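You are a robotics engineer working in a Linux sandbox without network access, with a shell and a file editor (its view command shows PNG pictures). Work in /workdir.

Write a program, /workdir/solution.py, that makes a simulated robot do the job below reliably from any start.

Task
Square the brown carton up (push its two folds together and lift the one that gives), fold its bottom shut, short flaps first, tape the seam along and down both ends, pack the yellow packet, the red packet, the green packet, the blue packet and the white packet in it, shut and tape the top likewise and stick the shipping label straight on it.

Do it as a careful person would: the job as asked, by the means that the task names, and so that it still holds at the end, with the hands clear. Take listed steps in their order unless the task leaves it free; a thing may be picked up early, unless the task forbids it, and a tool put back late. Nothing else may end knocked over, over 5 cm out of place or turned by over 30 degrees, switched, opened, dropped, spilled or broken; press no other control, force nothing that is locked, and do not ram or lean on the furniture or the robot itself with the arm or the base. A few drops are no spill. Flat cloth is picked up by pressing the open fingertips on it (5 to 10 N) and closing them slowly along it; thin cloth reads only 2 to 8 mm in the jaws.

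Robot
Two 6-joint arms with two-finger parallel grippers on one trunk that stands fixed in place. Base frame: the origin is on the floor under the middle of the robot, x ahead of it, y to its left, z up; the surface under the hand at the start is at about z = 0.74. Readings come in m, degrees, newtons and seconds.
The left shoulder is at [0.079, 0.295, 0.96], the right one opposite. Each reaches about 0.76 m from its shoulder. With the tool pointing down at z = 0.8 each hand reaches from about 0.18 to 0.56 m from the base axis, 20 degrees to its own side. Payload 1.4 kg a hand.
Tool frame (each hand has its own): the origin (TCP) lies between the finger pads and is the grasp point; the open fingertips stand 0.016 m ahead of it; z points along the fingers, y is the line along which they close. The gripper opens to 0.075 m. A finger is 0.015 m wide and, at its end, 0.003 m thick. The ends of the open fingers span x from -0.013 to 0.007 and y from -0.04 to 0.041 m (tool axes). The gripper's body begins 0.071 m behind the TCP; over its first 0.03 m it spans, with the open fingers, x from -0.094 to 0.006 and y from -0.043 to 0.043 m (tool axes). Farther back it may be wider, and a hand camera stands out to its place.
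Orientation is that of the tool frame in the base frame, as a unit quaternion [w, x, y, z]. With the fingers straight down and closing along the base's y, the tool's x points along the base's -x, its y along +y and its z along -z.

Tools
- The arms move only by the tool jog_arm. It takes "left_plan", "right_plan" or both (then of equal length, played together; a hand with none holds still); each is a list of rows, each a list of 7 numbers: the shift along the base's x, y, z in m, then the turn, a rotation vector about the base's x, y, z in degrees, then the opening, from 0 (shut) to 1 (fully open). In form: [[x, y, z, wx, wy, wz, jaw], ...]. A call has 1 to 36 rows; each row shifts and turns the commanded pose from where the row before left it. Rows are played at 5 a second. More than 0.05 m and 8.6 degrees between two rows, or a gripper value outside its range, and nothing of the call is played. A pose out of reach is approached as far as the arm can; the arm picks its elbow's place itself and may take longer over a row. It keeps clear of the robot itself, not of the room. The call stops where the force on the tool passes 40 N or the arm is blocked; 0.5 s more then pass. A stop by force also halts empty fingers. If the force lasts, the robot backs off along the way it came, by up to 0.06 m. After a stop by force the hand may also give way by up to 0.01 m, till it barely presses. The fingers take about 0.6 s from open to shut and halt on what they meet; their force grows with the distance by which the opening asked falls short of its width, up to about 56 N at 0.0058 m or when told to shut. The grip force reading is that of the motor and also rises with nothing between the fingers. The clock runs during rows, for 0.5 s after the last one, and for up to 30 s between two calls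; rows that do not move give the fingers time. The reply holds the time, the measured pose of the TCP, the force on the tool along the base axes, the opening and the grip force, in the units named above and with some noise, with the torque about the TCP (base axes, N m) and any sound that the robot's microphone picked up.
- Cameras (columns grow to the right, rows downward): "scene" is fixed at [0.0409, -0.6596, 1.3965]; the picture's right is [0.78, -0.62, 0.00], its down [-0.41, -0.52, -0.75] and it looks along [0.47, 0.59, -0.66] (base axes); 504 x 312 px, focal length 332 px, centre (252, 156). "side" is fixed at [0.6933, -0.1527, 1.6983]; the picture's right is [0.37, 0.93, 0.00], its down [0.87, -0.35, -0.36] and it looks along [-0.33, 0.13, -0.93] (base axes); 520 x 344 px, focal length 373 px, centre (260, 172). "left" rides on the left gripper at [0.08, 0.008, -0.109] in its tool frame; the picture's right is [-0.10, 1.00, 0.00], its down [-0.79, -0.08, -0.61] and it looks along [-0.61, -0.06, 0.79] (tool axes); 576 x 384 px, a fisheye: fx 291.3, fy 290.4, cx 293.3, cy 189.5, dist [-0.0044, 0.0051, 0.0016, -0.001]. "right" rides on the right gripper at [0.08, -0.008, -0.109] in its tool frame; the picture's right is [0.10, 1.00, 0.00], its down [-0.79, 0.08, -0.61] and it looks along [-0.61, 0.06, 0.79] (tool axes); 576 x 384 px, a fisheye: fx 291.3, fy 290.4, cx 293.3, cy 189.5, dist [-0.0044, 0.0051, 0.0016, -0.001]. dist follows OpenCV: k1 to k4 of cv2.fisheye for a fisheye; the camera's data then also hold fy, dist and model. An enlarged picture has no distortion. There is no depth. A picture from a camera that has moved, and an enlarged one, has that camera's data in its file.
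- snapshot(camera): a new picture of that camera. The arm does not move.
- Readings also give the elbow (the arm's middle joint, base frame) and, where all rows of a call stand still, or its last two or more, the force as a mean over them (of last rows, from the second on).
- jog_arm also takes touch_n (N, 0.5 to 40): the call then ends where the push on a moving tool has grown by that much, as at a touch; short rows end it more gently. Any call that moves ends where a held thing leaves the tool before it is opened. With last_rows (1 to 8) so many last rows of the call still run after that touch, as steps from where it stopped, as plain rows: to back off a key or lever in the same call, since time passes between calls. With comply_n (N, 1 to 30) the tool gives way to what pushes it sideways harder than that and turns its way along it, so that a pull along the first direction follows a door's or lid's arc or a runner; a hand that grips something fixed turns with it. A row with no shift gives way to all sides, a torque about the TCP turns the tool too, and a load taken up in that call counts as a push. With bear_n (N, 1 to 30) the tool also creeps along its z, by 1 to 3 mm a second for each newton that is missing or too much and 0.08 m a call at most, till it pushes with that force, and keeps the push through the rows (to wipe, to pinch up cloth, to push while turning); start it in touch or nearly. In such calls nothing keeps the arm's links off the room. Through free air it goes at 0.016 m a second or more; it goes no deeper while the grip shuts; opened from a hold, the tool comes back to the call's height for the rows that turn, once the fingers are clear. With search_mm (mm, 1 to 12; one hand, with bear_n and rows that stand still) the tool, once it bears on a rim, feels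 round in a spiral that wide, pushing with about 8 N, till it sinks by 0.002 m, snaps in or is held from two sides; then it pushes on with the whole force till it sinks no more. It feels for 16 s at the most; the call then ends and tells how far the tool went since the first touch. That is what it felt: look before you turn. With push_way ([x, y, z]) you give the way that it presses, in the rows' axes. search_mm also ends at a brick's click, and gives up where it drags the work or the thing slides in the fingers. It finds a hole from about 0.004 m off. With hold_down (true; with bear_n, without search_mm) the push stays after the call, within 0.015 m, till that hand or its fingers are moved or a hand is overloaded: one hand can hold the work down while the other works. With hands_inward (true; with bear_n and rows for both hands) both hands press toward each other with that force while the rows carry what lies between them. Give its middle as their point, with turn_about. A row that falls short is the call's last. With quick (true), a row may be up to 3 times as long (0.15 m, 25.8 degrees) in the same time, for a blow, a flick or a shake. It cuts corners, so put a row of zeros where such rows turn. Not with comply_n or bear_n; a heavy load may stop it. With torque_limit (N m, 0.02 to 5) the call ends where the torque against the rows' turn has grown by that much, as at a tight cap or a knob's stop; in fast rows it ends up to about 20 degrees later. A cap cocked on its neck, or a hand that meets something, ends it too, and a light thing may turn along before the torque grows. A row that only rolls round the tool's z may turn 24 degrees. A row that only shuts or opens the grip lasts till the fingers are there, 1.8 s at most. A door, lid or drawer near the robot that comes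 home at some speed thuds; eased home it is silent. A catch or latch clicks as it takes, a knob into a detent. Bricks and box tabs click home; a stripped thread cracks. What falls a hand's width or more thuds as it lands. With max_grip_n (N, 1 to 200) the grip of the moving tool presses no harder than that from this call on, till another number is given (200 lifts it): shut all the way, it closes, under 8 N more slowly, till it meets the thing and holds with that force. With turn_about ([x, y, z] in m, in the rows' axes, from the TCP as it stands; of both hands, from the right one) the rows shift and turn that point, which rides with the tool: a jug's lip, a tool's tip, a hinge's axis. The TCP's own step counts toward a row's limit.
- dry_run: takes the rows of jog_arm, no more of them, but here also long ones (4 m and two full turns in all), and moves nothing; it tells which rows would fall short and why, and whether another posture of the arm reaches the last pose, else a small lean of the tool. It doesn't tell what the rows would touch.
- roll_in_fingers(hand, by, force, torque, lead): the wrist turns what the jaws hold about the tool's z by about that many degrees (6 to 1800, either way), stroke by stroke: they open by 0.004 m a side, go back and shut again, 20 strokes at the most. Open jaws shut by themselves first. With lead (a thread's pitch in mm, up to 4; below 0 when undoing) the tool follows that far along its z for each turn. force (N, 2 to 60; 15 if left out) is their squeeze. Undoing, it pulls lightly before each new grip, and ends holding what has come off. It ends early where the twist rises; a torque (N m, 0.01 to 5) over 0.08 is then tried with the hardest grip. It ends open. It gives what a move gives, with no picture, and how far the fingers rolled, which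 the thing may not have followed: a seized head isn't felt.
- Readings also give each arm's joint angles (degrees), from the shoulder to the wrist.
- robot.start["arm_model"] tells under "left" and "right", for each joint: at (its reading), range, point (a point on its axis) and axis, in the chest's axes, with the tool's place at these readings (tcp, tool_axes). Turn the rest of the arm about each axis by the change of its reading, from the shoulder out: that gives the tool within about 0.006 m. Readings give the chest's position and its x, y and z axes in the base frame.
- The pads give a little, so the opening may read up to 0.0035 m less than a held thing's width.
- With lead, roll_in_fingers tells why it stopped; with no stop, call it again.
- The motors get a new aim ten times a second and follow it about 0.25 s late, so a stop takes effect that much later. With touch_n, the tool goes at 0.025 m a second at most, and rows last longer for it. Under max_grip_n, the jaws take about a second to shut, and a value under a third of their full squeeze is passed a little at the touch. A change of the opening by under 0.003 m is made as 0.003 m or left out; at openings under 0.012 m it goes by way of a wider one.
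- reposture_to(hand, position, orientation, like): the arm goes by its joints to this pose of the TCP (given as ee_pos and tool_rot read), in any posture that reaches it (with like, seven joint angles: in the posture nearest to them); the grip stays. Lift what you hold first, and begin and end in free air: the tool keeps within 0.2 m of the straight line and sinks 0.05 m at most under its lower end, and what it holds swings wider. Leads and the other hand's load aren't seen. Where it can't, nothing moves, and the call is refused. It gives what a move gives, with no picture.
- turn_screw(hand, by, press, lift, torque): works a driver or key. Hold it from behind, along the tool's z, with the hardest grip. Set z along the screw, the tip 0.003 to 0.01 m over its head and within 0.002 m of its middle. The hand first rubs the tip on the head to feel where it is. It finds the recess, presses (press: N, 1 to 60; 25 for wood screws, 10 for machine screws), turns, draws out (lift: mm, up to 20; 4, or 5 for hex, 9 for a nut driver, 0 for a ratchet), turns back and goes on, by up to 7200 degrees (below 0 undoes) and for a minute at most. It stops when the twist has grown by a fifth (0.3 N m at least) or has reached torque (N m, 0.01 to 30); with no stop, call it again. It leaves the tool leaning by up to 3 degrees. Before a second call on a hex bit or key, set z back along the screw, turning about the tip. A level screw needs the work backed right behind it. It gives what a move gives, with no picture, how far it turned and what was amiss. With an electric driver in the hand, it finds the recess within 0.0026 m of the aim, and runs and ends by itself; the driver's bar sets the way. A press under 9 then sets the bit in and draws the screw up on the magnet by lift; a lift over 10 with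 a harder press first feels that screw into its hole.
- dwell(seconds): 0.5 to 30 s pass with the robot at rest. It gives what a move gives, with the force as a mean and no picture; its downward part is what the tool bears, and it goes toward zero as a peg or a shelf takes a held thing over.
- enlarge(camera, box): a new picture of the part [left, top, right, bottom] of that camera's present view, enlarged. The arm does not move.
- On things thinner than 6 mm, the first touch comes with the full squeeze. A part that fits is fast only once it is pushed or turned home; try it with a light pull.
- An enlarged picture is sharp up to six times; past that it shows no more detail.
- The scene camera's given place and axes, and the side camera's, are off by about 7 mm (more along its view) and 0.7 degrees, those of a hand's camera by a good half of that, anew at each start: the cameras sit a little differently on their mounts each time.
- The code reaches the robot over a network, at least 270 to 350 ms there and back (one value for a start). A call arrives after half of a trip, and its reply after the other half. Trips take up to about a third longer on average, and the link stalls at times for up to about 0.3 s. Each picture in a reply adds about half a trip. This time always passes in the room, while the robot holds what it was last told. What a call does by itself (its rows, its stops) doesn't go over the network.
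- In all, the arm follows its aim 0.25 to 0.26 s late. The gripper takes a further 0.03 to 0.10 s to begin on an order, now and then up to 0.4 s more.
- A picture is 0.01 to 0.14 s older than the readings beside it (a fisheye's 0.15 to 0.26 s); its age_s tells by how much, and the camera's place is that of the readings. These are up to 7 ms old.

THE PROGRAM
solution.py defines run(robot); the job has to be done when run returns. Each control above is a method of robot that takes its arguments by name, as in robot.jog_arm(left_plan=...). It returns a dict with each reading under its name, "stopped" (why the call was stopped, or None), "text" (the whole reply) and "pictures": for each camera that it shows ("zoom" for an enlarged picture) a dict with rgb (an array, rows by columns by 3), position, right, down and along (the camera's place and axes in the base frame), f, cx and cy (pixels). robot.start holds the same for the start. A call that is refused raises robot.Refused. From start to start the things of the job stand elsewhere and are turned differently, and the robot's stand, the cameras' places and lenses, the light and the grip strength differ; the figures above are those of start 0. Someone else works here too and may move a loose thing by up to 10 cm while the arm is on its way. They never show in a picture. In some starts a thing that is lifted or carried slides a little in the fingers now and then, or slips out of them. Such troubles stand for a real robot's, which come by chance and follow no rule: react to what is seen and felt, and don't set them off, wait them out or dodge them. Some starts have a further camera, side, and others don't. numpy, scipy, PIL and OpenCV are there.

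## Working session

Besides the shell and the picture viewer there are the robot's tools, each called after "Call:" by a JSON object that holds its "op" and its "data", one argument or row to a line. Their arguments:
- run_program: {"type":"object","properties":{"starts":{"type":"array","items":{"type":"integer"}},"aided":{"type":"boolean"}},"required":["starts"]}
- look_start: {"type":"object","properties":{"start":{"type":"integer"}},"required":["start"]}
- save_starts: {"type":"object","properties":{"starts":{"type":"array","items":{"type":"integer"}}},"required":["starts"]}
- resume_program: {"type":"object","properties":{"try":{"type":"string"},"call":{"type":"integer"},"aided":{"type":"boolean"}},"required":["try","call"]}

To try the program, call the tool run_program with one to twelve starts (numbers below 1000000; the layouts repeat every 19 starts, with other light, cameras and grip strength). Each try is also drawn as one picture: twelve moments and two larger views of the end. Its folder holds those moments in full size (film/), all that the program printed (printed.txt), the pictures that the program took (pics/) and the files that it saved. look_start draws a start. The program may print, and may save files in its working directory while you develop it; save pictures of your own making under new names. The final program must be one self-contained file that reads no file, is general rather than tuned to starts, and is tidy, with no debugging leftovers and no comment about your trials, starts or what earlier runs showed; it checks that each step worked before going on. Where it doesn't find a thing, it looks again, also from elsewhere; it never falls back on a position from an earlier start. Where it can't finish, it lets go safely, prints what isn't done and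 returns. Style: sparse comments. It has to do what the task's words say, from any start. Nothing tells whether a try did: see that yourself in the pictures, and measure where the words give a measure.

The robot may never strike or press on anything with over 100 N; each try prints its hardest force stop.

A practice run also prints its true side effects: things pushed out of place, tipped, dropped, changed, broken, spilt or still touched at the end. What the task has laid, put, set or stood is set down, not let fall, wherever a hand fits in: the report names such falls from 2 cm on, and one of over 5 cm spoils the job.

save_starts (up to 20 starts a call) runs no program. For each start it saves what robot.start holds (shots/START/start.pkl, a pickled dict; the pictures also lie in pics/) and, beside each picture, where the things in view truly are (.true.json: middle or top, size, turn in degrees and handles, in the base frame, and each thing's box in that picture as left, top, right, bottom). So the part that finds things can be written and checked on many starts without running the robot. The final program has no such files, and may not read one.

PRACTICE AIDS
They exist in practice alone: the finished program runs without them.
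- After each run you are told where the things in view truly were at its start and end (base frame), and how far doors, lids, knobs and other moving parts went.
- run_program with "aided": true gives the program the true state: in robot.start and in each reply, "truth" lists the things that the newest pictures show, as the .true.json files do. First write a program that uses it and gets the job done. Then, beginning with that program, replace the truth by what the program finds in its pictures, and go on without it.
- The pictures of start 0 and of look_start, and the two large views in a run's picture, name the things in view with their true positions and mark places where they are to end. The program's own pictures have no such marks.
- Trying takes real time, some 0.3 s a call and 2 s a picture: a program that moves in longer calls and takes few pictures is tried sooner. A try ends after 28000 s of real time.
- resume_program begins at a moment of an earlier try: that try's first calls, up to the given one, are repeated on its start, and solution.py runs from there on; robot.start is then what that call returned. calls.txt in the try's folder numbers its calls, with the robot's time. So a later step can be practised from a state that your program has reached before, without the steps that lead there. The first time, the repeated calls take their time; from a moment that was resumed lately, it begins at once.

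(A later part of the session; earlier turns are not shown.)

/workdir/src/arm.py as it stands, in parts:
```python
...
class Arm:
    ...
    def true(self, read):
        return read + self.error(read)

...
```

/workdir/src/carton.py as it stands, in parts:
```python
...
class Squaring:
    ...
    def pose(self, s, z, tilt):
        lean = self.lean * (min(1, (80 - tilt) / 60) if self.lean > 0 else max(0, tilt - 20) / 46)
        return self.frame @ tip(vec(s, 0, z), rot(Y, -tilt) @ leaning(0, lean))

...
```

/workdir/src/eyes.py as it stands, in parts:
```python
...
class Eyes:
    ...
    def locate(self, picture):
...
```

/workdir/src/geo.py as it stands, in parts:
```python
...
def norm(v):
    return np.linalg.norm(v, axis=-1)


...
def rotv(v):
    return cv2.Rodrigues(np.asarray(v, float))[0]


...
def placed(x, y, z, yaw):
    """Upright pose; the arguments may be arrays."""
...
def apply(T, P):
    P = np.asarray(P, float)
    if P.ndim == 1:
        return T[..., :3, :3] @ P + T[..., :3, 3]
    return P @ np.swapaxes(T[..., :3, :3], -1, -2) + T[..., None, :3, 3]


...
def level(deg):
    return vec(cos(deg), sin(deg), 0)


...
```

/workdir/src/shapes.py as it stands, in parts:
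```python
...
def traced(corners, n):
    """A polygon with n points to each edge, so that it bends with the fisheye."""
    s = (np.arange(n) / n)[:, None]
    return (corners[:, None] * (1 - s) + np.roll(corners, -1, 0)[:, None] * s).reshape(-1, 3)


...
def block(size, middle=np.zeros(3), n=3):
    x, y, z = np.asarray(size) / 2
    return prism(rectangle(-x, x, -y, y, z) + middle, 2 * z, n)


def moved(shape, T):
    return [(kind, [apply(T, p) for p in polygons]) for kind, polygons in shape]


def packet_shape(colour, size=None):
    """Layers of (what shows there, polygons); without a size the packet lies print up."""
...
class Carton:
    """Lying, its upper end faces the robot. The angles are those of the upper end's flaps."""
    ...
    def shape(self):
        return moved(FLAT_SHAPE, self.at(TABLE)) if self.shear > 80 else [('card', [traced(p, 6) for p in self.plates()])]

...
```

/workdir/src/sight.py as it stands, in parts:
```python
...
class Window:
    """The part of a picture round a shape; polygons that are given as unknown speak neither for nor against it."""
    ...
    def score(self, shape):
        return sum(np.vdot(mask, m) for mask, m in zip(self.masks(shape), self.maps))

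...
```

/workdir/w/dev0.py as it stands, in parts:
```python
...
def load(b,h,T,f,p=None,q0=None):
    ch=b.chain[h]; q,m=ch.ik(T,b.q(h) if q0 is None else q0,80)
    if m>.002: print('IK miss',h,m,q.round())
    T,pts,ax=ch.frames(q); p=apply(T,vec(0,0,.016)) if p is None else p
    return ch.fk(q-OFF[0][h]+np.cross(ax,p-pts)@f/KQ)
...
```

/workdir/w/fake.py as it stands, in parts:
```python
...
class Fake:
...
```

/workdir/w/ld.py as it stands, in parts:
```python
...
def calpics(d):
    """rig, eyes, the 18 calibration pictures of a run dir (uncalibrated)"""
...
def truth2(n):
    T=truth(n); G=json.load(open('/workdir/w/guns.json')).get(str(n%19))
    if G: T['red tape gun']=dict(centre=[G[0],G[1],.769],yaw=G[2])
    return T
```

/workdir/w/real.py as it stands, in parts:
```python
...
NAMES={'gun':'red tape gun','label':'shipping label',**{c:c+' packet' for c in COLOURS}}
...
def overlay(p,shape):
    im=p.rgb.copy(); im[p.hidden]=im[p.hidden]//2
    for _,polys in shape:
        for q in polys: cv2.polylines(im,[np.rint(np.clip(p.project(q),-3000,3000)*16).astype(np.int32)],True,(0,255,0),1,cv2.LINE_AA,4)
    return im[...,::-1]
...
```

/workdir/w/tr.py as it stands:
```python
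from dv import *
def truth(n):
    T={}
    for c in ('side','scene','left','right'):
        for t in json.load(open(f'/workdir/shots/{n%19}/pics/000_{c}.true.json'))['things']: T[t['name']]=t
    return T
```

```bash
cd /workdir; for s in 0 1 2 3 4 6 7 8 9 10; do echo "-- $s"; sed -n '1,/step 1/p' runs/095_start$s/log.txt | grep -v '^==' | sed 's/ see / /;s/True //;s/  */ /g;s/#[0-9]* //;s/\[[ 0-9.-]*\] err/err/;s/ [bflr][BTW]=[0-9-]*//g;s/cpu.*//;s/agree.*//' | tr '\n' ';' | cut -c1-420; echo; done
```

```text
-- 0
 gun err[ 4 -1 0] dyaw0.5; label err[-3 2 0] dyaw0.2; green err[-1 1 0] dyaw0.2; blue err[-1 0 0] dyaw-0.1; red err[-2 0 0] dyaw-0.5; yellow err[1 0 0] dyaw1.2; white err[-2 0 0] dyaw0.9; fit q0.91 (0.379 -0.185 -88 sh87 L e0 n0 f0) err[ 0 -1 1] dyaw0.6 tilt0 ; edge 0.164 right -0.492 wood 0.300 leaflet [ 0.76 -0.15] ;

-- 1
 gun err[0 2 0] dyaw-0.4; label err[-3 2 0] dyaw0.7; green err[-2 1 0] dyaw0.2; blue err[-4 4 0] dyaw0.3; red err[-3 3 0] dyaw1.0; yellow err[-2 2 0] dyaw1.1; white err[-2 1 0] dyaw-0.2; fit q0.88 (0.353 -0.113 -90 sh87 L e0 n0 f0) err[-2 2 1] dyaw-0.4 tilt0 ; edge 0.160 right -0.548 wood 0.352 leaflet [ 0.71 -0.15] ;

-- 2
 gun err[2 2 0] dyaw0.7; label err[-1 4 0] dyaw0.9; green err[2 3 0] dyaw0.0; blue err[1 3 0] dyaw-0.8; red err[1 4 0] dyaw-0.6; yellow err[1 4 0] dyaw0.3; white err[-1 4 0] dyaw0.5; fit q0.89 (0.405 -0.162 -90 sh87 L e0 n0 f0) err[0 3 1] dyaw0.1 tilt0 ; edge 0.216 right -0.596 wood 0.304 leaflet [ 0.76 -0.2 ] ;

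-- 3
 gun err[ 2 -5 0] dyaw0.1; label err[-4 -1 0] dyaw0.7; green err[ 1 -1 0] dyaw-0.3; blue err[ 1 -1 0] dyaw-0.1; red err[0 0 0] dyaw-0.6; yellow err[-1 -1 0] dyaw0.9; white err[-2 -1 0] dyaw0.3; fit q0.89 (0.456 -0.268 -90 sh87 L e0 n0 f0) err[ 1 -3 1] dyaw0.2 tilt0 ; edge 0.264 right -0.704 wood 0.200 leaflet [ 0.8 -0.07] ;

-- 4
 gun err[2 0 0] dyaw0.6; label err[-6 -3 0] dyaw2.5; green err[-2 -4 0] dyaw-0.7; blue err[-2 -3 0] dyaw0.7; red err[-2 -2 0] dyaw-0.4; yellow err[-1 -3 0] dyaw1.4; white err[-7 0 0] dyaw4.5; fit q0.88 (0.492 -0.141 -56 sh87 L e0 n0 f0) err[-1 -3 1] dyaw0.6 tilt0 ; edge 0.312 right -0.600 wood 0.296 leaflet [0.81 0.07] ;

-- 6
 gun err[ 1 -4 0] dyaw-0.3; label err[-4 -2 0] dyaw-0.6; green err[ 0 -2 0] dyaw0.5; blue err[-1 -3 0] dyaw0.8; red err[-1 -2 0] dyaw0.3; yellow err[ 0 -3 0] dyaw1.9; white err[ 0 -1 0] dyaw0.6; fit q0.93 (0.467 -0.284 -81 sh87 L e0 n0 f0) err[ 2 -3 1] dyaw0.5 tilt0 ; edge 0.216 right -0.700 wood 0.196 leaflet [ 0.79 -0.13] ;

-- 7
 gun err[ 2 -7 0] dyaw2.8; label err[ 0 -3 0] dyaw0.9; green err[-1 -4 0] dyaw0.1; blue err[-3 -5 0] dyaw0.2; red err[-1 -3 0] dyaw0.8; yellow err[-5 -6 0] dyaw3.0; white err[ 0 -3 0] dyaw1.3; fit q0.84 (0.276 -0.258 -94 sh87 L e0 n0 f0) err[ 1 -8 1] dyaw0.4 tilt0 ; edge 0.160 right -0.704 wood 0.196 leaflet [ 0.71 -0.14] ;

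-- 8
 gun err[-2 -3 0] dyaw1.4; label err[ 0 -5 0] dyaw-0.7; green err[ 0 -4 0] dyaw-0.5; blue err[-1 -3 0] dyaw-0.4; red err[ 0 -4 0] dyaw-1.0; yellow err[-2 -4 0] dyaw0.4; white err[-1 -5 0] dyaw0.5; fit q0.87 (0.350 -0.152 -89 sh87 L e0 n0 f0) err[-3 -4 1] dyaw-0.5 tilt0 ; edge 0.164 right -0.560 wood 0.344 leaflet [ 0.78 -0.01] ;

-- 9
 gun err[2 1 0] dyaw1.0; label err[-1 1 0] dyaw0.2; green err[-1 1 0] dyaw-0.4; blue err[-1 2 0] dyaw-0.5; red err[-1 2 0] dyaw0.5; yellow err[0 0 0] dyaw0.7; white err[-1 2 0] dyaw-0.5; fit q0.89 (0.364 -0.191 -78 sh87 L e0 n0 f0) err[-1 0 1] dyaw0.6 tilt0 ; edge 0.164 right -0.600 wood 0.300 leaflet [ 0.74 -0.17] ;

-- 10
 gun err[0 0 0] dyaw0.5; label False ; label False ; label False ; label False ; label err[-10 -5 0] dyaw-1.5; green err[-2 1 0] dyaw0.8; blue err[0 0 0] dyaw-0.1; red err[-1 -1 0] dyaw-0.7; yellow err[-1 0 0] dyaw-0.3; white err[-3 1 0] dyaw-0.9; fit q0.91 (0.416 -0.148 -72 sh87 L e0 n0 f0) err[-2 -1 1] dyaw-0.2 tilt0 ; edge 0.264 right -0.548 wood 0.352 leaflet [ 0.83 -0.04] ;
```

View /workdir/runs/095_start0/film.png

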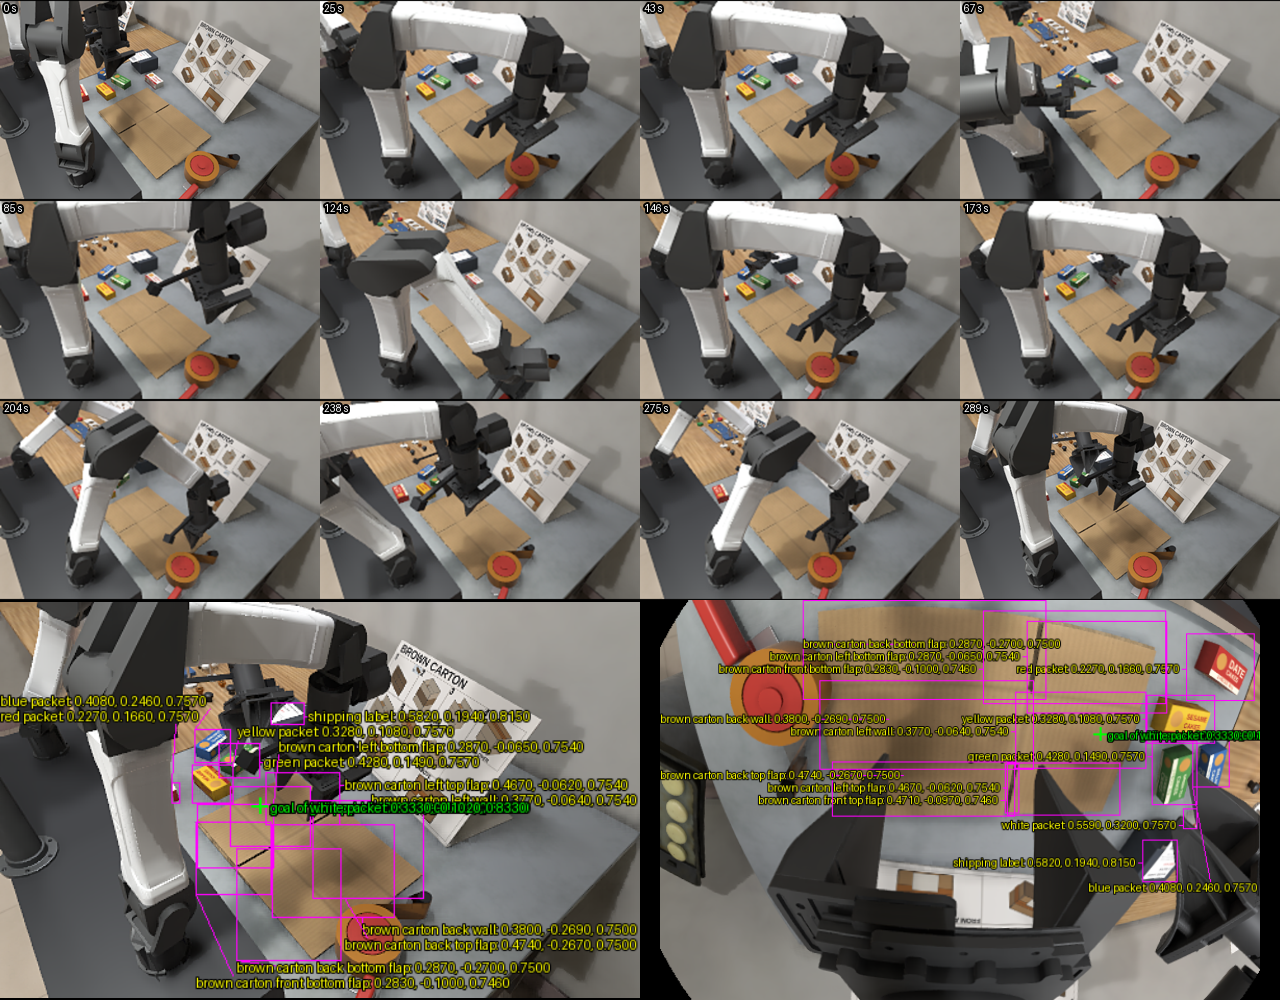

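```bash
cd /workdir; ./lc 095_start0 'step 1' 14 200
```

```text
== step 1 laying the tape gun ready call 41 t118
 #43 see gun True [ 0.339 -0.474] err[-1 -2 0] dyaw1.1
== step 2 making room call 55 t140
 #58 see green True [0.424 0.131] err[0 1 0] dyaw0.7
 #67 see white True [0.557 0.034] err[-1 1 0] dyaw0.1
== step 3 squaring the carton call 77 t193
 #81 fit True q0.92 (0.380 -0.187 -88 sh87 L e0 n0 f0) err[ 1 -3 -2] dyaw0.8 tilt2 bW=178
!! TROUBLE squaring the carton : stopped in row 4 (right hand): the force on the tool passed its limit at 48 N (the readings are from after the stop); the commanded pose is now the measured one ['squa
 t213 l p[0.401 0.039 0.79 ] e[0. 0. 0.] er0.0 F[ 0.5 0.9 -3.9] o0.0000 g0 q[26 43 96 30 68 31]
 t213 r p[ 0.391 -0.415 0.801] e[0. 0. 0.] er0.0 F[ 3. -1.3 -3. ] o0.0000 g0 q[-11 27 115 27 101 -15]
 #94 fit True q0.90 (0.378 -0.184 -88 sh87 L e0 n0 f0) err[-1 0 -2] dyaw0.6 tilt2 bW=178
 #98 fit True q0.93 (0.379 -0.184 -89 sh87 L e0 n0 f0) err[ 0 0 -2] dyaw0.4 tilt2 bW=178
!! TROUBLE squaring the carton : stopped in row 4 (right hand): the force on the tool passed its limit at 56 N (the readings are from after the stop); the commanded pose is now the measured one ['squa
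 t243 l p[0.399 0.044 0.785] e[0. 0. 0.] er0.0 F[ 0.7 -0.1 -4.4] o0.0000 g43 q[26 43 96 29 67 30]
```

```bash
cd /workdir/w; cat ld.py | head -30; sed -n '1,/^class Window/p' ../src/sight.py; cat > t60.py <<'E'
from ld import *
import pickle
from job import *
import real
pics,name,a,k,D,T=pickle.load(open('/workdir/runs/095_start2/see68.pkl','rb'))
p=pics[0]; W=D['room']['where']['white']
im=real.overlay(p,moved(packet_shape('white'),W))
from eyes import *
ims=[im]
for s in (3,4,6,8):
    pass
cv2.imwrite('/workdir/m.png',np.hstack([cv2.resize(im,None,fx=1.5,fy=1.5)]))
print(p.T[:3,3],W[:3,3])
E
python3 t60.py
```

```text
from tr import *
from eyes import *
from fake import Fake
from PIL import Image
def calpics(d):
    """rig, eyes, the 18 calibration pictures of a run dir (uncalibrated)"""
    n=int(d.split('start')[1]); rig=Rig(Fake(n%19)); E=Eyes(rig); P=[]
    fs=sorted(f for f in glob.glob(d+'/pics/*_[lr]*.png') if '/000_' not in f and ('left' in f or 'right' in f))[:18]
    other={'right':PARK['right'],'left':PARK['left']}
    for f in fs:
        h=f.split('_')[-1][:-4]; data=json.load(open(f[:-3]+'json')); data['rgb']=np.array(Image.open(f).convert('RGB'))
        p=Picture(h,data); T={h:p.T@inv(E.mount[h]),OTHER[h]:PARK[OTHER[h]]}
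        p.state={k:(rig.arm[k].ik(T[k])[0],.075,NO_BALLS) for k in HANDS}; E.locate(p); P.append(p)
    return rig,E,P
def truth2(n):
    T=truth(n); G=json.load(open('/workdir/w/guns.json')).get(str(n%19))
    if G: T['red tape gun']=dict(centre=[G[0],G[1],.769],yaw=G[2])
    return T
from shapes import *

# ---------------------------------------------------------------- finding things

TINTS = {'card': (57, 15, 0.28, 1.5), 'red': (3, 24, 0.5, 3), 'yellow': (80, 10, 0.55, 3), 'green': (135, 35, 0.32, 3),
         'blue': (-138, 35, 0.3, 3), 'disc': (61, 9, 0.42, 0.88), 'tape': (64, 12, 0.68, 3),
         'orange': (48, 28, 0.17, 3), 'handle': (2, 20, 0.28, 3)}


def ramp(value, middle, width):
    return np.clip((value - middle) / width + 0.5, 0, 1)


class Colours:
    """How well each pixel of a picture goes with each kind of surface, from 0 to 1."""

    def __init__(self, picture):
        rgb = (picture.rgb + np.float32(4)) / np.float32(picture.grey)
        a, b = np.log(rgb[..., 0] / rgb[..., 1]), np.log(rgb[..., 1] / rgb[..., 2])
        self.hue, self.strength, self.light = np.degrees(np.arctan2(b, a)), np.hypot(a, b), rgb.mean(-1)
        plain = np.float32((self.strength < 0.09) & (self.light > 0.45) & (self.light < 1.25) & ~picture.hidden)
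        wide = [cv2.blur(cv2.blur(m, (41, 41)), (41, 41)) for m in (plain * self.light, plain)]
        self.above_table = self.light * (wide[1] + 0.02) / (wide[0] + 0.02)

    def share(self, kind):
        if kind in TINTS:
            hue, span, least, most = TINTS[kind]
            return (ramp(-np.abs(wrap(self.hue - hue)), -span, 6) * ramp(self.strength, least, 0.12)
                    * ramp(-self.strength, -most, 0.1) * ramp(self.light, 0.16, 0.06))
        if kind == 'table':
            return ramp(-self.strength, -0.13, 0.06) * ramp(self.light, 0.45, 0.1) * ramp(-self.light, -1.35, 0.15)
        if kind == 'lit':
            return ramp(self.light, 0.68, 0.1)
        if kind == 'white':
            return ramp(self.above_table, 1.2, 0.12) * ramp(-self.strength, -0.4, 0.15)
        if kind == 'paper':
            return cv2.morphologyEx(self.share('white'), cv2.MORPH_CLOSE, np.ones((5, 5)))
        if kind == 'feeder':
            dark = ramp(-self.light, -0.8, 0.2) * ramp(-self.strength, -0.3, 0.1)
            return cv2.morphologyEx(np.maximum(dark, self.share('white')), cv2.MORPH_CLOSE, np.ones((5, 5)))
        if kind == 'roll':
            return np.minimum((self.share('tape') + self.share('orange')) / 2 + self.share('handle'), 1)
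        colour, face = kind.split()
        parts = [colour, 'disc', 'red' if colour in ('yellow', 'white') else 'white']
        own = np.minimum(sum(map(self.share, parts)), 1)
        return cv2.morphologyEx(own, cv2.MORPH_CLOSE, np.ones((3, 3) if face == 'top' else (7, 7)))


def evidence(picture, kind):
    if picture.colours is None:
        picture.colours = Colours(picture)
    return np.float32(2 * picture.colours.share(kind) - 1) * ~picture.hidden


def paint(mask, picture, polygons, corner=0):
    uv = np.clip(picture.project(np.vstack(polygons)) - corner, -3000, 3000)
    for part in np.split(np.rint(uv * 16).astype(np.int32), np.cumsum([len(p) for p in polygons[:-1]], dtype=int)):
        cv2.fillPoly(mask, [part], 1, shift=4)
    return mask


class Window:
[ 0.5834 -0.2126  0.9016] [ 0.6159 -0.0742  0.757 ]
```

View /workdir/m.png

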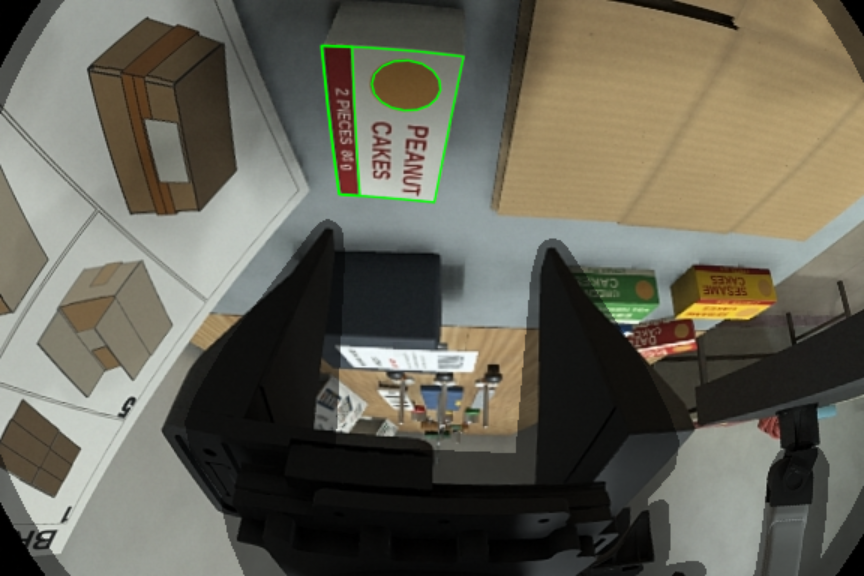

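```bash
cd /workdir/w; sed -n '/^class Arm/,$p' ../src/arm.py; sed -n '/^class Eyes/,/def calibrate/p' ../src/eyes.py; cat > t60.py <<'E'
from ld import *
import pickle
from job import *
import real
pics,name,a,k,D,T=pickle.load(open('/workdir/runs/095_start2/see68.pkl','rb'))
p=pics[0]; W=D['room']['where']; T0=truth(2)
sh=[]
for c in ('white','yellow'): t=T0[c+' packet']; sh+=moved(packet_shape(c),placed(*t['centre'],t['yaw']))
sh+=Carton(.405,-.1655,-90,shear=87).shape(); t=T0['shipping label']; sh+=moved(LABEL_SHAPE,placed(*t['centre'],t['yaw']))
im=real.overlay(p,sh); cv2.imwrite('/workdir/m.png',cv2.resize(im,None,fx=1.5,fy=1.5))
print(p.state['right'][0].round(1), D['rig']['arm']['right'].true(p.state['right'][0]).round(1), D['rig']['arm']['right'].offset.round(1), D['rig']['reply']['right_joint angles'],D['rig']['reply']['right_ft_force'],D['rig']['reply']['right_wrist_torque'])
print((D['rig']['sent']['right'][:3,3]-D['rig']['reply']['right_ee_pos']-D['rig']['arm']['right'].shift))
E
python3 t60.py
```

```text
class Arm:
    """One arm; poses and joint sets may be stacked."""
    USED = [0, 1, 3, 4, 5, 6]

    def __init__(self, side, model, chest):
        self.s = SIDE[side]
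        self.lo, self.hi = np.array(model['range'])[self.USED].T
        self.base = np.array(model['point'][0]) * (1, 1, 0) + chest
        self.offset, self.shift = np.zeros(6), np.zeros(3)
        self.zeroed = self.ik(pose((0.33, -0.2 * self.s, 0.9), DOWN))[0]

    def frames(self, q):
        """Tool pose, a point on each joint and each joint's axis."""
        a = np.radians(np.asarray(q, float))[..., None]
        s, turn = self.s, self.s * a[..., 0, :]
        out, side = X * np.cos(turn) + Y * np.sin(turn), Y * np.cos(turn) - X * np.sin(turn)

        def ahead(pitch):
            return out * np.cos(pitch) - Z * np.sin(pitch)

        p1 = a[..., 1, :] - np.pi / 2
        p2 = p1 + a[..., 2, :]
        p3 = p2 + a[..., 3, :]
        shoulder = self.base + 0.02 * out
        elbow = shoulder + UPPER * ahead(p1)
        knuckle = elbow + FORE * ahead(p2) + RISE * ahead(p2 - np.pi / 2)
        wrist = knuckle + WRIST * ahead(p3)
        x0 = ahead(p3 + np.pi / 2)
        z = ahead(p3) * np.sin(a[..., 4, :]) + s * side * np.cos(a[..., 4, :])
        x = x0 * np.cos(a[..., 5, :]) + s * np.cross(z, x0) * np.sin(a[..., 5, :])
        T = np.zeros(out.shape[:-1] + (4, 4))
        T[..., :3, :3] = np.stack([x, np.cross(z, x), z], -1)
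        T[..., :3, 3] = wrist + T[..., :3, :3] @ TCP_FROM_WRIST
        T[..., 3, 3] = 1
        pts = np.stack([self.base + 0 * out, shoulder, elbow, knuckle, wrist, wrist], -2)
        return T, pts, np.stack([s * Z + 0 * out, side, side, side, s * x0, s * z], -2)

    def fk(self, q):
        return self.frames(q)[0]

    def ik(self, T):
        """Joint angles for T, and the degrees left to the nearest limit (below 0: out of reach)."""
        T = np.asarray(T)
        x, z = T[..., :3, 0], T[..., :3, 2]
        w = T[..., :3, 3] - T[..., :3, :3] @ TCP_FROM_WRIST - self.base
        turn = np.arctan2(w[..., 1], w[..., 0])
        out = X * np.cos(turn)[..., None] + Y * np.sin(turn)[..., None]
        pitch = np.arctan2(-z[..., 2], dot(z, out))
        x0 = -out * np.sin(pitch)[..., None] - Z * np.cos(pitch)[..., None]
        r = dot(w, out) - 0.02 - WRIST * np.cos(pitch)
        h = w[..., 2] + WRIST * np.sin(pitch)
        fore, kink = math.hypot(FORE, RISE), math.atan2(RISE, FORE)
        c = (r * r + h * h - UPPER ** 2 - fore ** 2) / (2 * UPPER * fore)
        bend = np.arccos(np.clip(c, -1, 1))
        j2 = np.arctan2(r, h) - np.arctan2(fore * np.sin(bend), UPPER + fore * np.cos(bend))
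        j3 = bend + kink
        q = np.degrees(np.stack([
            self.s * turn, j2, j3, wrap(pitch - j2 - j3 + np.pi / 2, 2 * np.pi),
            np.arccos(np.clip(self.s * dot(z, np.cross(Z, out)), -1, 1)),
            self.s * np.arctan2(dot(np.cross(x0, x), z), dot(x0, x))], -1))
        return q, np.minimum(self.margin(q), (0.98 - c) * 150)

    def margin(self, q):
        return np.minimum(q - self.offset - self.lo, self.hi + self.offset - q).min(-1)

    def nearest(self, T, point=FINGERTIP, keep=5):
        """T, leaned about a point of the tool as little as it takes to be in reach."""
        C = np.tile(T, (len(LEANS), 1, 1))
        C[:, :3, :3] = T[:3, :3] @ LEANS
        C[:, :3, 3] = apply(T, point) - C[:, :3, :3] @ point
        margin = self.ik(C)[1]
        first = np.argmax(margin >= min(keep, margin.max()))
        ring = slice(0, 1) if first == 0 else slice(first, first + 26 - (first - 1) % 26)
        return C[ring][margin[ring].argmax()]

    def give(self, q, point, force):
        """How far (degrees) the command has to lead q to exert this force at this point."""
        _, pts, axes = self.frames(q)
        lever = np.asarray(point)[..., None, :] - pts
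        return dot(np.cross(axes, lever), np.asarray(force)[..., None, :]) / STIFFNESS

    def error(self, q):
        """How far (degrees) the joints stand from what their motors read: zero offset, sag and play."""
        lever = self.give(q, apply(self.fk(q), vec(-0.04, 0, -0.1)), -Z) * STIFFNESS
        return self.offset + SAG * lever + PLAY * np.tanh(lever / 0.005)

    def cancelling(self, offset):
        """The shift of the base that makes up for these offsets in the middle of the work space."""
        return (self.fk(self.zeroed) - self.fk(self.zeroed + offset))[:3, 3]

    def true(self, read):
        return read + self.error(read)

    def motor(self, q, lead=0):
        return np.clip(q - self.error(q) + lead, self.lo + 0.7, self.hi - 0.7)

    def balls(self, q, hand=HULL_BALLS):
        """Spheres (x, y, z, radius) that cover the arm; the hand's come last."""
        T, p, axes = self.frames(q)
        housing = p[..., 4, :] - 0.04 * self.s * axes[..., 4, :]
        parts = []
        for a, b, radius, n in ((p[..., 1, :], p[..., 2, :], 0.042, 6), (p[..., 2, :], p[..., 3, :], 0.04, 7),
                                (housing, p[..., 4, :], 0.037, 2)):
            line = a[..., None, :] + np.linspace(0, 1, n)[:, None] * (b - a)[..., None, :]
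            parts.append(np.concatenate([line, np.full(line.shape[:-1] + (1,), radius)], -1))
        return np.concatenate(parts + [carried(T, hand)], -2)
class Eyes:
    """Takes pictures with the hand cameras and gives them the places from which they were truly taken."""

    def __init__(self, rig):
        self.rig = rig
        self.mount = {h: inv(rig.read(h)) @ Picture(h, rig.reply['pictures'][h]).T for h in HANDS}
        self.grey = {h: None for h in HANDS}
        self.bare = {h: Picture(h, rig.reply['pictures'][h]) for h in HANDS}
        for h, picture in self.bare.items():
            picture.state = {h: (rig.arm[h].zeroed, STROKE, NO_BALLS)}
            self.locate(picture)
            picture.T = pose()

    def take(self, h, hide_loads=True):
        rig = self.rig
        for _ in range(4):
            before = rig.read(h)
            picture = Picture(h, rig.call('snapshot', camera=h)['pictures'][h])
            if angle(before, rig.read(h)) < 0.12 and norm((before - rig.read(h))[:3, 3]) < 0.0005:
                break
        picture.state = {k: (rig.arm[k].ik(rig.read(k))[0], rig.opening(k), rig.load[k].balls if hide_loads else NO_BALLS)
                         for k in HANDS}
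        self.locate(picture)
        return picture

    def locate(self, picture):
        groups, n = [], len(FINGER_BALLS)
        for h, (q, opening, load) in picture.state.items():
            arm, own = self.rig.arm[h], picture.name == h
            if own:
                picture.T = arm.fk(arm.true(q)) @ self.mount[h]
            B = arm.balls(arm.true(q), np.vstack([hand_balls(opening), load])) + (0, 0, 0, 0.003 if own else 0.008)
            hand = B[15 + 2 * n:]
            groups += [B[k:k + 2] for k in range(14)] + [B[15:15 + n], B[15 + n:15 + 2 * n], hand[:10], hand[9:11]]
            groups += [hand[k:k + 1] for k in range(15, len(hand))] + ([] if own else [hand[10:15]])
        picture.hide(groups)
        picture.grey = self.grey[picture.name]

    def calibrate(self, pictures):
[ 18.8  67.2  30.2  63.6  64.4 -60. ] [ 18.8  67.8  30.3  68.4  63.9 -60.8] [-0.   0.1  0.   4.5 -0.6 -0.8] [18.8, 67.3, 0.0, 30.2, 63.6, 64.3, -60.1] [3.7, 1.2, 1.6] [-0.11, 0.06, -0.1]
[ 0.0005  0.0017 -0.0012]
```

View /workdir/m.png

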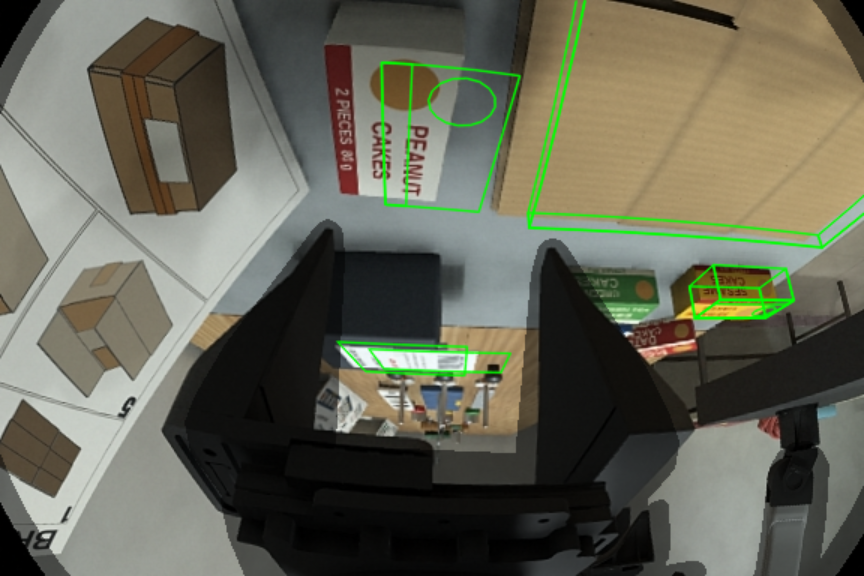

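```bash
cd /workdir/w; grep -n "SPREADS\s*=\|BASE_BIAS\s*=\|LOOKING_POSTURES\s*=" -A3 ../src/eyes.py | head -14; cat > t61.py <<'E'
from ld import *
import pickle
from job import *
import real
rows=[]
for f in sorted(glob.glob('/workdir/runs/095_*/see*.pkl')+glob.glob('/workdir/runs/092_*/see*.pkl')+glob.glob('/workdir/runs/080_*/see*.pkl')):
    pics,name,a,k,D,T=pickle.load(open(f,'rb'))
    if len(pics)!=1 or real.NAMES[name] not in T: continue
    p=pics[0]; h=p.name; q=p.state[h][0]; e=1000*(D['room']['where'][name][:3,3]-vec(*T[real.NAMES[name]]['centre']))
    arm=D['rig']['arm'][h]; out=level(arm.s*q[0]); side=np.cross(Z,out)
    rows.append((q[2],f.split('/')[3],h[0],name[:3],q.round().astype(int),round(e@out),round(e@side),arm.offset.round(1)))
for r in sorted(rows,key=lambda r:r[0])[:34]: print(*r[1:])
print(len(rows), np.abs([r[5:7] for r in sorted(rows,key=lambda r:r[0])[34:]]).max(0))
E
python3 t61.py
```

```text
5:LOOKING_POSTURES = np.array([
6-    [-21, -33, 160, 18, 48, 64], [-17, 35, 89, 73, 41, 109], [40, 54, 42, 63, 86, 72], [66, -21, 159, 12, 152, -72],
7-    [68, 0, 145, -15, 139, -103], [56, 27, 93, 73, 121, -103], [24, 30, 66, 78, 69, -104],
8-    [-18, -28, 110, 69, 74, -91], [-25, 5, 85, 72, 90, 0]], float)
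9:SPREADS = vec(0.6, 0.4, 0.4, 3, 2, 3, 0.0012, 0.002, 0.0007, 0.004, 0.004, 0.005, 0.007, 0.007, 0.007)
10:BASE_BIAS = vec(0.0025, 0, 0.001)
11-KNOWN_TOPS = ((0.012, 0.004), (0.034, 0.001), (0.075, 0.002))
12-
13-
095_start2 r whi [ 19  67  30  64  64 -60] 18 -16 [-0.   0.1  0.   4.5 -0.6 -0.8]
092_start5 r blu [  55   67   32   80   92 -103] 0 -2 [ 0.2  0.1  0.1 -0.8  0.9 -1.7]
080_start5 l whi [ 56  64  33  70  80 -41] 4 -7 [ 0.   0.4  0.3  0.4  0.2 -1.4]
080_start3 l whi [ 53  63  34  69  83 -27] 4 -4 [ 0.   0.3  0.1 -1.  -0.   0.4]
095_start6 r whi [ 42  64  36  78  92 103] -1 -1 [-0.1  0.2  0.3 -1.   0.2 -1.8]
080_start5 r whi [  3  67  36  57  52 -57] 1 -2 [ 0.2  0.1  0.1 -0.8  0.9 -1.7]
095_start7 l whi [ 47  62  38  58  87 -44] 3 0 [ 0.3  0.3 -0.1  2.8  1.5  0.3]
092_start5 r whi [55 63 38 77 92 96] -1 -1 [ 0.2  0.1  0.1 -0.8  0.9 -1.7]
095_start6 l whi [12 63 38 76 90 92] 0 -1 [ 0.1  0.2  0.1  1.6  0.1 -1.5]
092_start5 l gre [  29   62   39   74   90 -109] 2 1 [ 0.   0.4  0.3  0.4  0.2 -1.4]
095_start8 r whi [  35   62   40   77   87 -104] -1 -2 [-0.3  0.1  0.1 -1.6 -0.6 -1.9]
095_start7 l whi [ 45  61  40  56  86 -47] 3 0 [ 0.3  0.3 -0.1  2.8  1.5  0.3]
095_start8 r gre [ 45  62  40  78  89 106] -3 -2 [-0.3  0.1  0.1 -1.6 -0.6 -1.9]
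080_start5 l gre [ 40  62  41  76  90 -74] 0 0 [ 0.   0.4  0.3  0.4  0.2 -1.4]
095_start6 r blu [  55   61   41   74   93 -103] -1 -3 [-0.1  0.2  0.3 -1.   0.2 -1.8]
092_start5 r red [ 61  60  43  71 108  76] -1 1 [ 0.2  0.1  0.1 -0.8  0.9 -1.7]
095_start3 l gre [37 61 43 76 90 34] 0 -3 [-0.   0.2  0.1 -1.1 -0.   0.4]
080_start3 l gre [37 61 43 76 90 34] 0 -3 [ 0.   0.3  0.1 -1.  -0.   0.4]
095_start9 r whi [ 43  61  44  77  87 -98] 3 2 [ 0.2  0.1 -0.  -1.4  1.2  0.9]
095_start9 r blu [ 48  60  45  75  85 107] 1 4 [ 0.2  0.1 -0.  -1.4  1.2  0.9]
095_start6 l gre [39 60 45 72 90  2] 0 0 [ 0.1  0.2  0.1  1.6  0.1 -1.5]
095_start8 r blu [  70   60   46   74   93 -108] -1 -1 [-0.3  0.1  0.1 -1.6 -0.6 -1.9]
095_start9 r gre [  57   60   46   74   92 -103] 2 1 [ 0.2  0.1 -0.  -1.4  1.2  0.9]
095_start10 l whi [ 24  61  48  38  60 -58] -4 3 [ 0.   0.4  0.4 -0.1  0.8  1.9]
080_start3 r whi [  4  61  50  43  58 -45] -1 -5 [ 0.1  0.2  0.1 -2.4  0.   0.4]
095_start0 l whi [ 30  56  51  54  83 -60] -1 0 [-0.2  0.4  0.1  0.6 -0.  -0.9]
095_start9 l whi [ 29  57  52  50  69 -37] -3 4 [ 0.4  0.3  0.4 -3.3  2.7  0.8]
080_start9 l whi [ 29  57  52  49  69 -37] -3 5 [ 0.4  0.2  0.4 -3.2  2.6  0.8]
080_start0 l whi [ 30  55  52  54  83 -60] -1 -1 [-0.2  0.4  0.1  0.8 -0.1 -1. ]
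095_start6 l whi [ 31  62  53  15  61 -22] -4 5 [ 0.1  0.2  0.1  1.6  0.1 -1.5]
095_start10 r gun [-27  54  54  69  79 107] 0 0 [ 0.2  0.2  0.2 -0.1  1.3 -3. ]
095_start6 l whi [ 30  61  55  13  61 -22] -1 2 [ 0.1  0.2  0.1  1.6  0.1 -1.5]
095_start10 r gun [-28  53  55  68  78 107] 0 2 [ 0.2  0.2  0.2 -0.1  1.3 -3. ]
095_start10 r gun [-27  53  56  68  79 107] 0 0 [ 0.2  0.2  0.2 -0.1  1.3 -3. ]
97 [8 6]
```

```bash
cd /workdir/w; cat > t62.py <<'E'
from ld import *
import pickle
from job import *
import real
pics,name,a,k,D,T=pickle.load(open('/workdir/runs/095_start2/see68.pkl','rb'))
p=pics[0]; T0=truth(2); arm=D['rig']['arm']['right']
sh=[]
for c in ('white','yellow','red'): t=T0[c+' packet']; sh+=moved(packet_shape(c),placed(*t['centre'],t['yaw']))
sh+=Carton(.405,-.1655,-90,shear=87).shape(); t=T0['shipping label']; sh+=moved(LABEL_SHAPE[:1],placed(*t['centre'],t['yaw']))
C=p.T.copy(); w=Window(p,sh,.2,())
def cam(v): return pose(C[:3,3]+v[:3]*.01,rotv(np.radians(v[3:]*2))@C[:3,:3])
def cost(v): p.T=cam(v); return -w.score(sh)
v=np.array([-1.6,0,0,0,1,0.])
for s in (.5,-.2,.1): v=minimize(cost,v,method='Nelder-Mead',options=dict(initial_simplex=v+s*np.vstack([0*v,np.eye(6)]),maxfev=900,xatol=.005,fatol=1e9)).x
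print('shift mm',v[:3]*10,'rot deg',v[3:]*2); p.T=cam(v); cv2.imwrite('/workdir/m.png',cv2.resize(real.overlay(p,sh),None,fx=1.5,fy=1.5))
M=D['eyes']['mount']['right']; q=arm.true(p.state['right'][0]); print('dq',(arm.ik(p.T@inv(M))[0]-q).round(1),'tcp shift',1000*(p.T@inv(M)-arm.fk(q))[:3,3], 'shift',arm.shift*1000)
print(D['eyes']['agreeing'])
E
python3 t62.py; grep -h "see gun\|fit" /workdir/runs/095_start2/log.txt | cut -c1-100
```

```text
shift mm [-18.0557   9.7516   3.2569] rot deg [-0.8553  0.5632  1.0453]
dq [ 1.9 -7.1 13.4 -5.7  0.8  0.7] tcp shift [-20.9957   8.9602   1.2777] shift [20.9853  2.7839 -2.1124]
[ 22.  72. 103.  87. 110.  63.  66.  25.  28.  51.  83.  28.  13.  93.  73.  81.  53.  78.]
  #38 see gun True [ 0.42  -0.465] err[2 2 0] dyaw0.7
  #38 fit True q0.89 (0.405 -0.162 -90 sh87 L e0 n0 f0) err[0 3 1] dyaw0.1 tilt0 bW=178 cpu0.1
  #43 see gun True [ 0.416 -0.464] err[-2  3  0] dyaw0.5
  #80 fit True q0.90 (0.405 -0.163 -91 sh87 L e0 n0 f0) err[0 2 1] dyaw-0.5 tilt0 bW=178 cpu0.1
  #88 fit True q0.91 (0.403 -0.163 -90 sh87 L e0 n0 f0) err[-2  2  1] dyaw-0.2 tilt0 bW=178 cpu0.1
  #96 fit True q0.88 (0.405 -0.162 -90 sh87 L e0 n0 f0) err[0 3 1] dyaw-0.4 tilt0 bW=178 cpu0.1
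```

View /workdir/m.png

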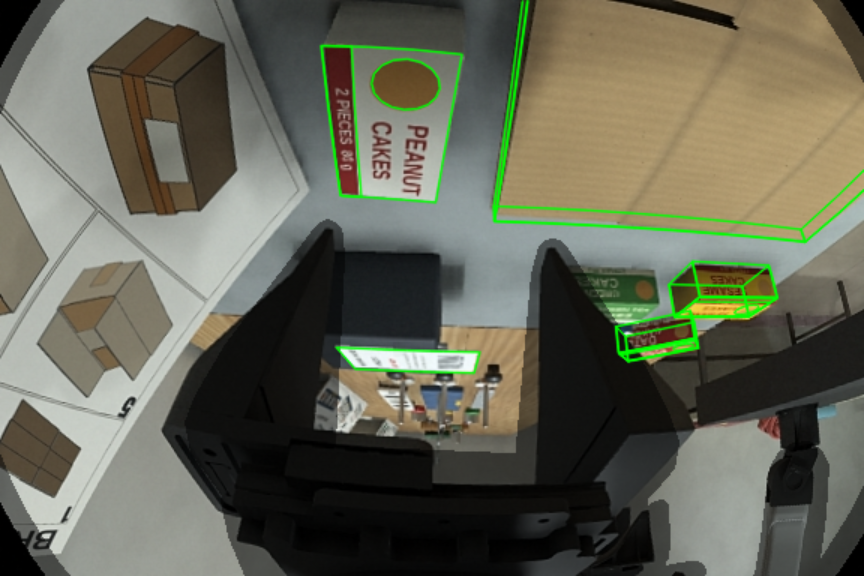

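```bash
cd /workdir/w
cat fake.py | head -40; cat > t63.py <<'E'
from ld import *
import pickle, real
from job import *
for n in range(19): t=truth2(n); w=t['white packet']; c=t['brown carton']; l=t['shipping label']; print(n,np.round(w['centre'][:2],3),w['yaw'],'dist L/R',[round(norm(vec(*w['centre'][:2])-(.06,y)),3) for y in(.3,-.3)],'carton',np.round(c['centre'][:2],3),c['yaw'],'label',np.round(l['centre'][:2],3),l['yaw'],round(norm(vec(*l['centre'][:2])-(.06,.3)),3))
ims=[]
for s in (3,4,2,10):
    pics,g,a,k,D,T=pickle.load(open(glob.glob('/workdir/runs/095_start%d/fit[34]?.pkl'%s)[0],'rb'))
    f=Fake(s); rig,E,P=calpics('/workdir/runs/095_start%d'%s)
    D=pickle.load(open('/workdir/states/survey%d.pkl'%s,'rb')); rig.arm=D['rig']['arm']; E.mount=D['eyes']['mount']; E.grey=D['eyes']['grey']
    for p in P: E.locate(p)
    B=D['rig']['things']['leaflet'][0]
    for k in (2,11):
        ims.append(real.overlay(P[k],[('x',[traced(apply(B.T,q),8) for q in block(2*B.half,n=1)])]))
cv2.imwrite('/workdir/m.png',cv2.resize(np.vstack([np.hstack(ims[0::2]),np.hstack(ims[1::2])]),None,fx=.8,fy=.8))
E
python3 t63.py
```

```text
from dv import *
from eyes import *
class Refused(Exception): pass
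class Fake:
    Refused=Refused
    def __init__(s,n=0):
        s.start=pickle.load(open(f'/workdir/shots/{n}/start.pkl','rb')); s.n=n; r=Rig(s); s.arm=r.arm; s.c=dict(r.sent); s.t=0; s.j={h:1 for h in HANDS}; s.calls=0
        s.mount={h:inv(s.c[h])@Picture(h,s.start['pictures'][h]).T for h in HANDS}
    def rep(s,txt=''):
        r=dict(stopped=None,text=txt,time_s=s.t,pictures={}); s.calls+=1; s.t+=.4
        for h in HANDS:
            T=s.c[h]; x,y,z,w=Rotation.from_matrix(T[:3,:3]).as_quat()
            r[h+'_ee_pos']=list(T[:3,3]); r[h+'_tool_rot']=[w,x,y,z]; r[h+'_ft_force']=[0,0,0]; r[h+'_opening']=s.j[h]*.075; r[h+'_finger_force']=0; r[h+'_mean force']=[0,0,0]; r[h+'_wrist_torque']=[0,0,0]
            r[h+'_joint angles']=list(np.insert(s.arm[h].ik(T)[0],2,0))
        return r
    def jog_arm(s,left_plan=None,right_plan=None,**kw):
        P={h:p for h,p in(('left',left_plan),('right',right_plan)) if p}
        for i in range(len(list(P.values())[0])):
            s.t+=.2; N=dict(s.c)
            for h,p in P.items():
                assert len(p)<=36
                r=np.array(p[i]); assert norm(r[:3])<=.05 and norm(r[3:6])<=8.6 and 0<=r[6]<=1,r
                N[h]=pose(s.c[h][:3,3]+r[:3],rotv(np.radians(r[3:6]))@s.c[h][:3,:3]); s.j[h]=r[6]
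            Q={h:s.arm[h].ik(N[h]) for h in HANDS}
            for h in P:
                q,m=Q[h]
                if m<-1: return s.rep(f'{h} hand out of reach: row {i+1} q {q.round()}')
                if trunk_gap(s.arm[h].balls(q,hand_balls(s.j[h]*.075))[4:])<-.003: return s.rep(f'{h} hand out of reach: body, row {i+1} q {q.round()}')
            if gap(*[s.arm[h].balls(Q[h][0]) for h in HANDS])<.015: return s.rep(f'hand out of reach: other arm, row {i+1}')
            s.c=N
        s.t+=.5
        return s.rep()
    def dwell(s,seconds): s.t+=seconds; return s.rep()
    def pic(s,camera):
        p=dict(s.start['pictures'][camera])
        if camera in HANDS: T=s.c[camera]@s.mount[camera]; p.update(position=T[:3,3],right=T[:3,0],down=T[:3,1],along=T[:3,2])
        return p
    def snapshot(s,camera): return dict(s.rep(),pictures={camera:s.pic(camera)})
    def enlarge(s,camera,box): return dict(s.rep(),pictures={'zoom':s.pic(camera)})
    def reposture_to(s,hand,position,orientation,like=None):
0 [0.558 0.033] -92.0 dist L/R [np.float64(0.565), np.float64(0.599)] carton [ 0.377 -0.099] -89.0 label [0.582 0.194] -97.0 0.533
1 [0.54  0.055] -88.0 dist L/R [np.float64(0.539), np.float64(0.597)] carton [ 0.355 -0.03 ] -90.0 label [0.55  0.215] -90.0 0.497
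2 [ 0.594 -0.065] 83.0 dist L/R [np.float64(0.647), np.float64(0.583)] carton [ 0.405 -0.08 ] -90.0 label [0.6   0.165] -90.0 0.557
3 [ 0.648 -0.167] -111.0 dist L/R [np.float64(0.751), np.float64(0.603)] carton [ 0.455 -0.18 ] -90.0 label [0.65  0.065] -90.0 0.635
4 [ 0.679 -0.049] 74.0 dist L/R [np.float64(0.711), np.float64(0.668)] carton [ 0.446 -0.067] -57.0 label [0.661 0.161] -68.0 0.617
5 [ 0.639 -0.169] -111.0 dist L/R [np.float64(0.745), np.float64(0.594)] carton [ 0.415 -0.193] -93.0 label [0.706 0.071] -119.0 0.685
6 [ 0.605 -0.12 ] -80.0 dist L/R [np.float64(0.688), np.float64(0.574)] carton [ 0.452 -0.197] -81.0 label [0.638 0.049] -97.0 0.63
7 [ 0.481 -0.099] -91.0 dist L/R [np.float64(0.58), np.float64(0.467)] carton [ 0.281 -0.166] -94.0 label [0.53  0.044] -59.0 0.535
8 [0.58  0.033] -71.0 dist L/R [np.float64(0.585), np.float64(0.617)] carton [ 0.35  -0.063] -88.0 label [0.604 0.192] -100.0 0.555
9 [ 0.529 -0.028] -70.0 dist L/R [np.float64(0.572), np.float64(0.542)] carton [ 0.348 -0.108] -79.0 label [0.544 0.173] -101.0 0.5
10 [ 0.61  -0.027] -96.0 dist L/R [np.float64(0.64), np.float64(0.614)] carton [ 0.392 -0.066] -72.0 label [0.709 0.185] -72.0 0.659
11 [0.601 0.008] -82.0 dist L/R [np.float64(0.615), np.float64(0.623)] carton [ 0.386 -0.099] -52.0 label [0.59  0.187] -75.0 0.542
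12 [0.458 0.118] -93.0 dist L/R [np.float64(0.438), np.float64(0.577)] carton [ 0.331 -0.113] -69.0 label [0.6   0.171] -116.0 0.555
13 [ 0.578 -0.065] -101.0 dist L/R [np.float64(0.634), np.float64(0.569)] carton [ 0.36  -0.137] -99.0 label [0.54 0.11] -94.0 0.516
14 [ 0.573 -0.182] 64.0 dist L/R [np.float64(0.704), np.float64(0.526)] carton [ 0.366 -0.123] -99.0 label [0.63  0.108] -70.0 0.601
15 [ 0.517 -0.177] 84.0 dist L/R [np.float64(0.661), np.float64(0.473)] carton [ 0.329 -0.232] -90.0 label [0.577 0.002] -72.0 0.597
16 [ 0.518 -0.087] -99.0 dist L/R [np.float64(0.6), np.float64(0.505)] carton [ 0.301 -0.116] -65.0 label [0.571 0.088] -75.0 0.553
17 [0.55  0.057] -98.0 dist L/R [np.float64(0.547), np.float64(0.606)] carton [ 0.349 -0.051] -87.0 label [0.622 0.228] -95.0 0.567
18 [ 0.69  -0.145] -88.0 dist L/R [np.float64(0.771), np.float64(0.649)] carton [ 0.505 -0.23 ] -90.0 label [0.7   0.015] -90.0 0.701Traceback (most recent call last):
  File "/workdir/w/t63.py", line 7, in <module>
    pics,g,a,k,D,T=pickle.load(open(glob.glob('/workdir/runs/095_start%d/fit[34]?.pkl'%s)[0],'rb'))
                                    ~~~~~~~~~~~~~~~~~~~~~~~~~~~~~~~~~~~~~~~~~~~~~~~~~~~~~^^^
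IndexError: list index out of range
```

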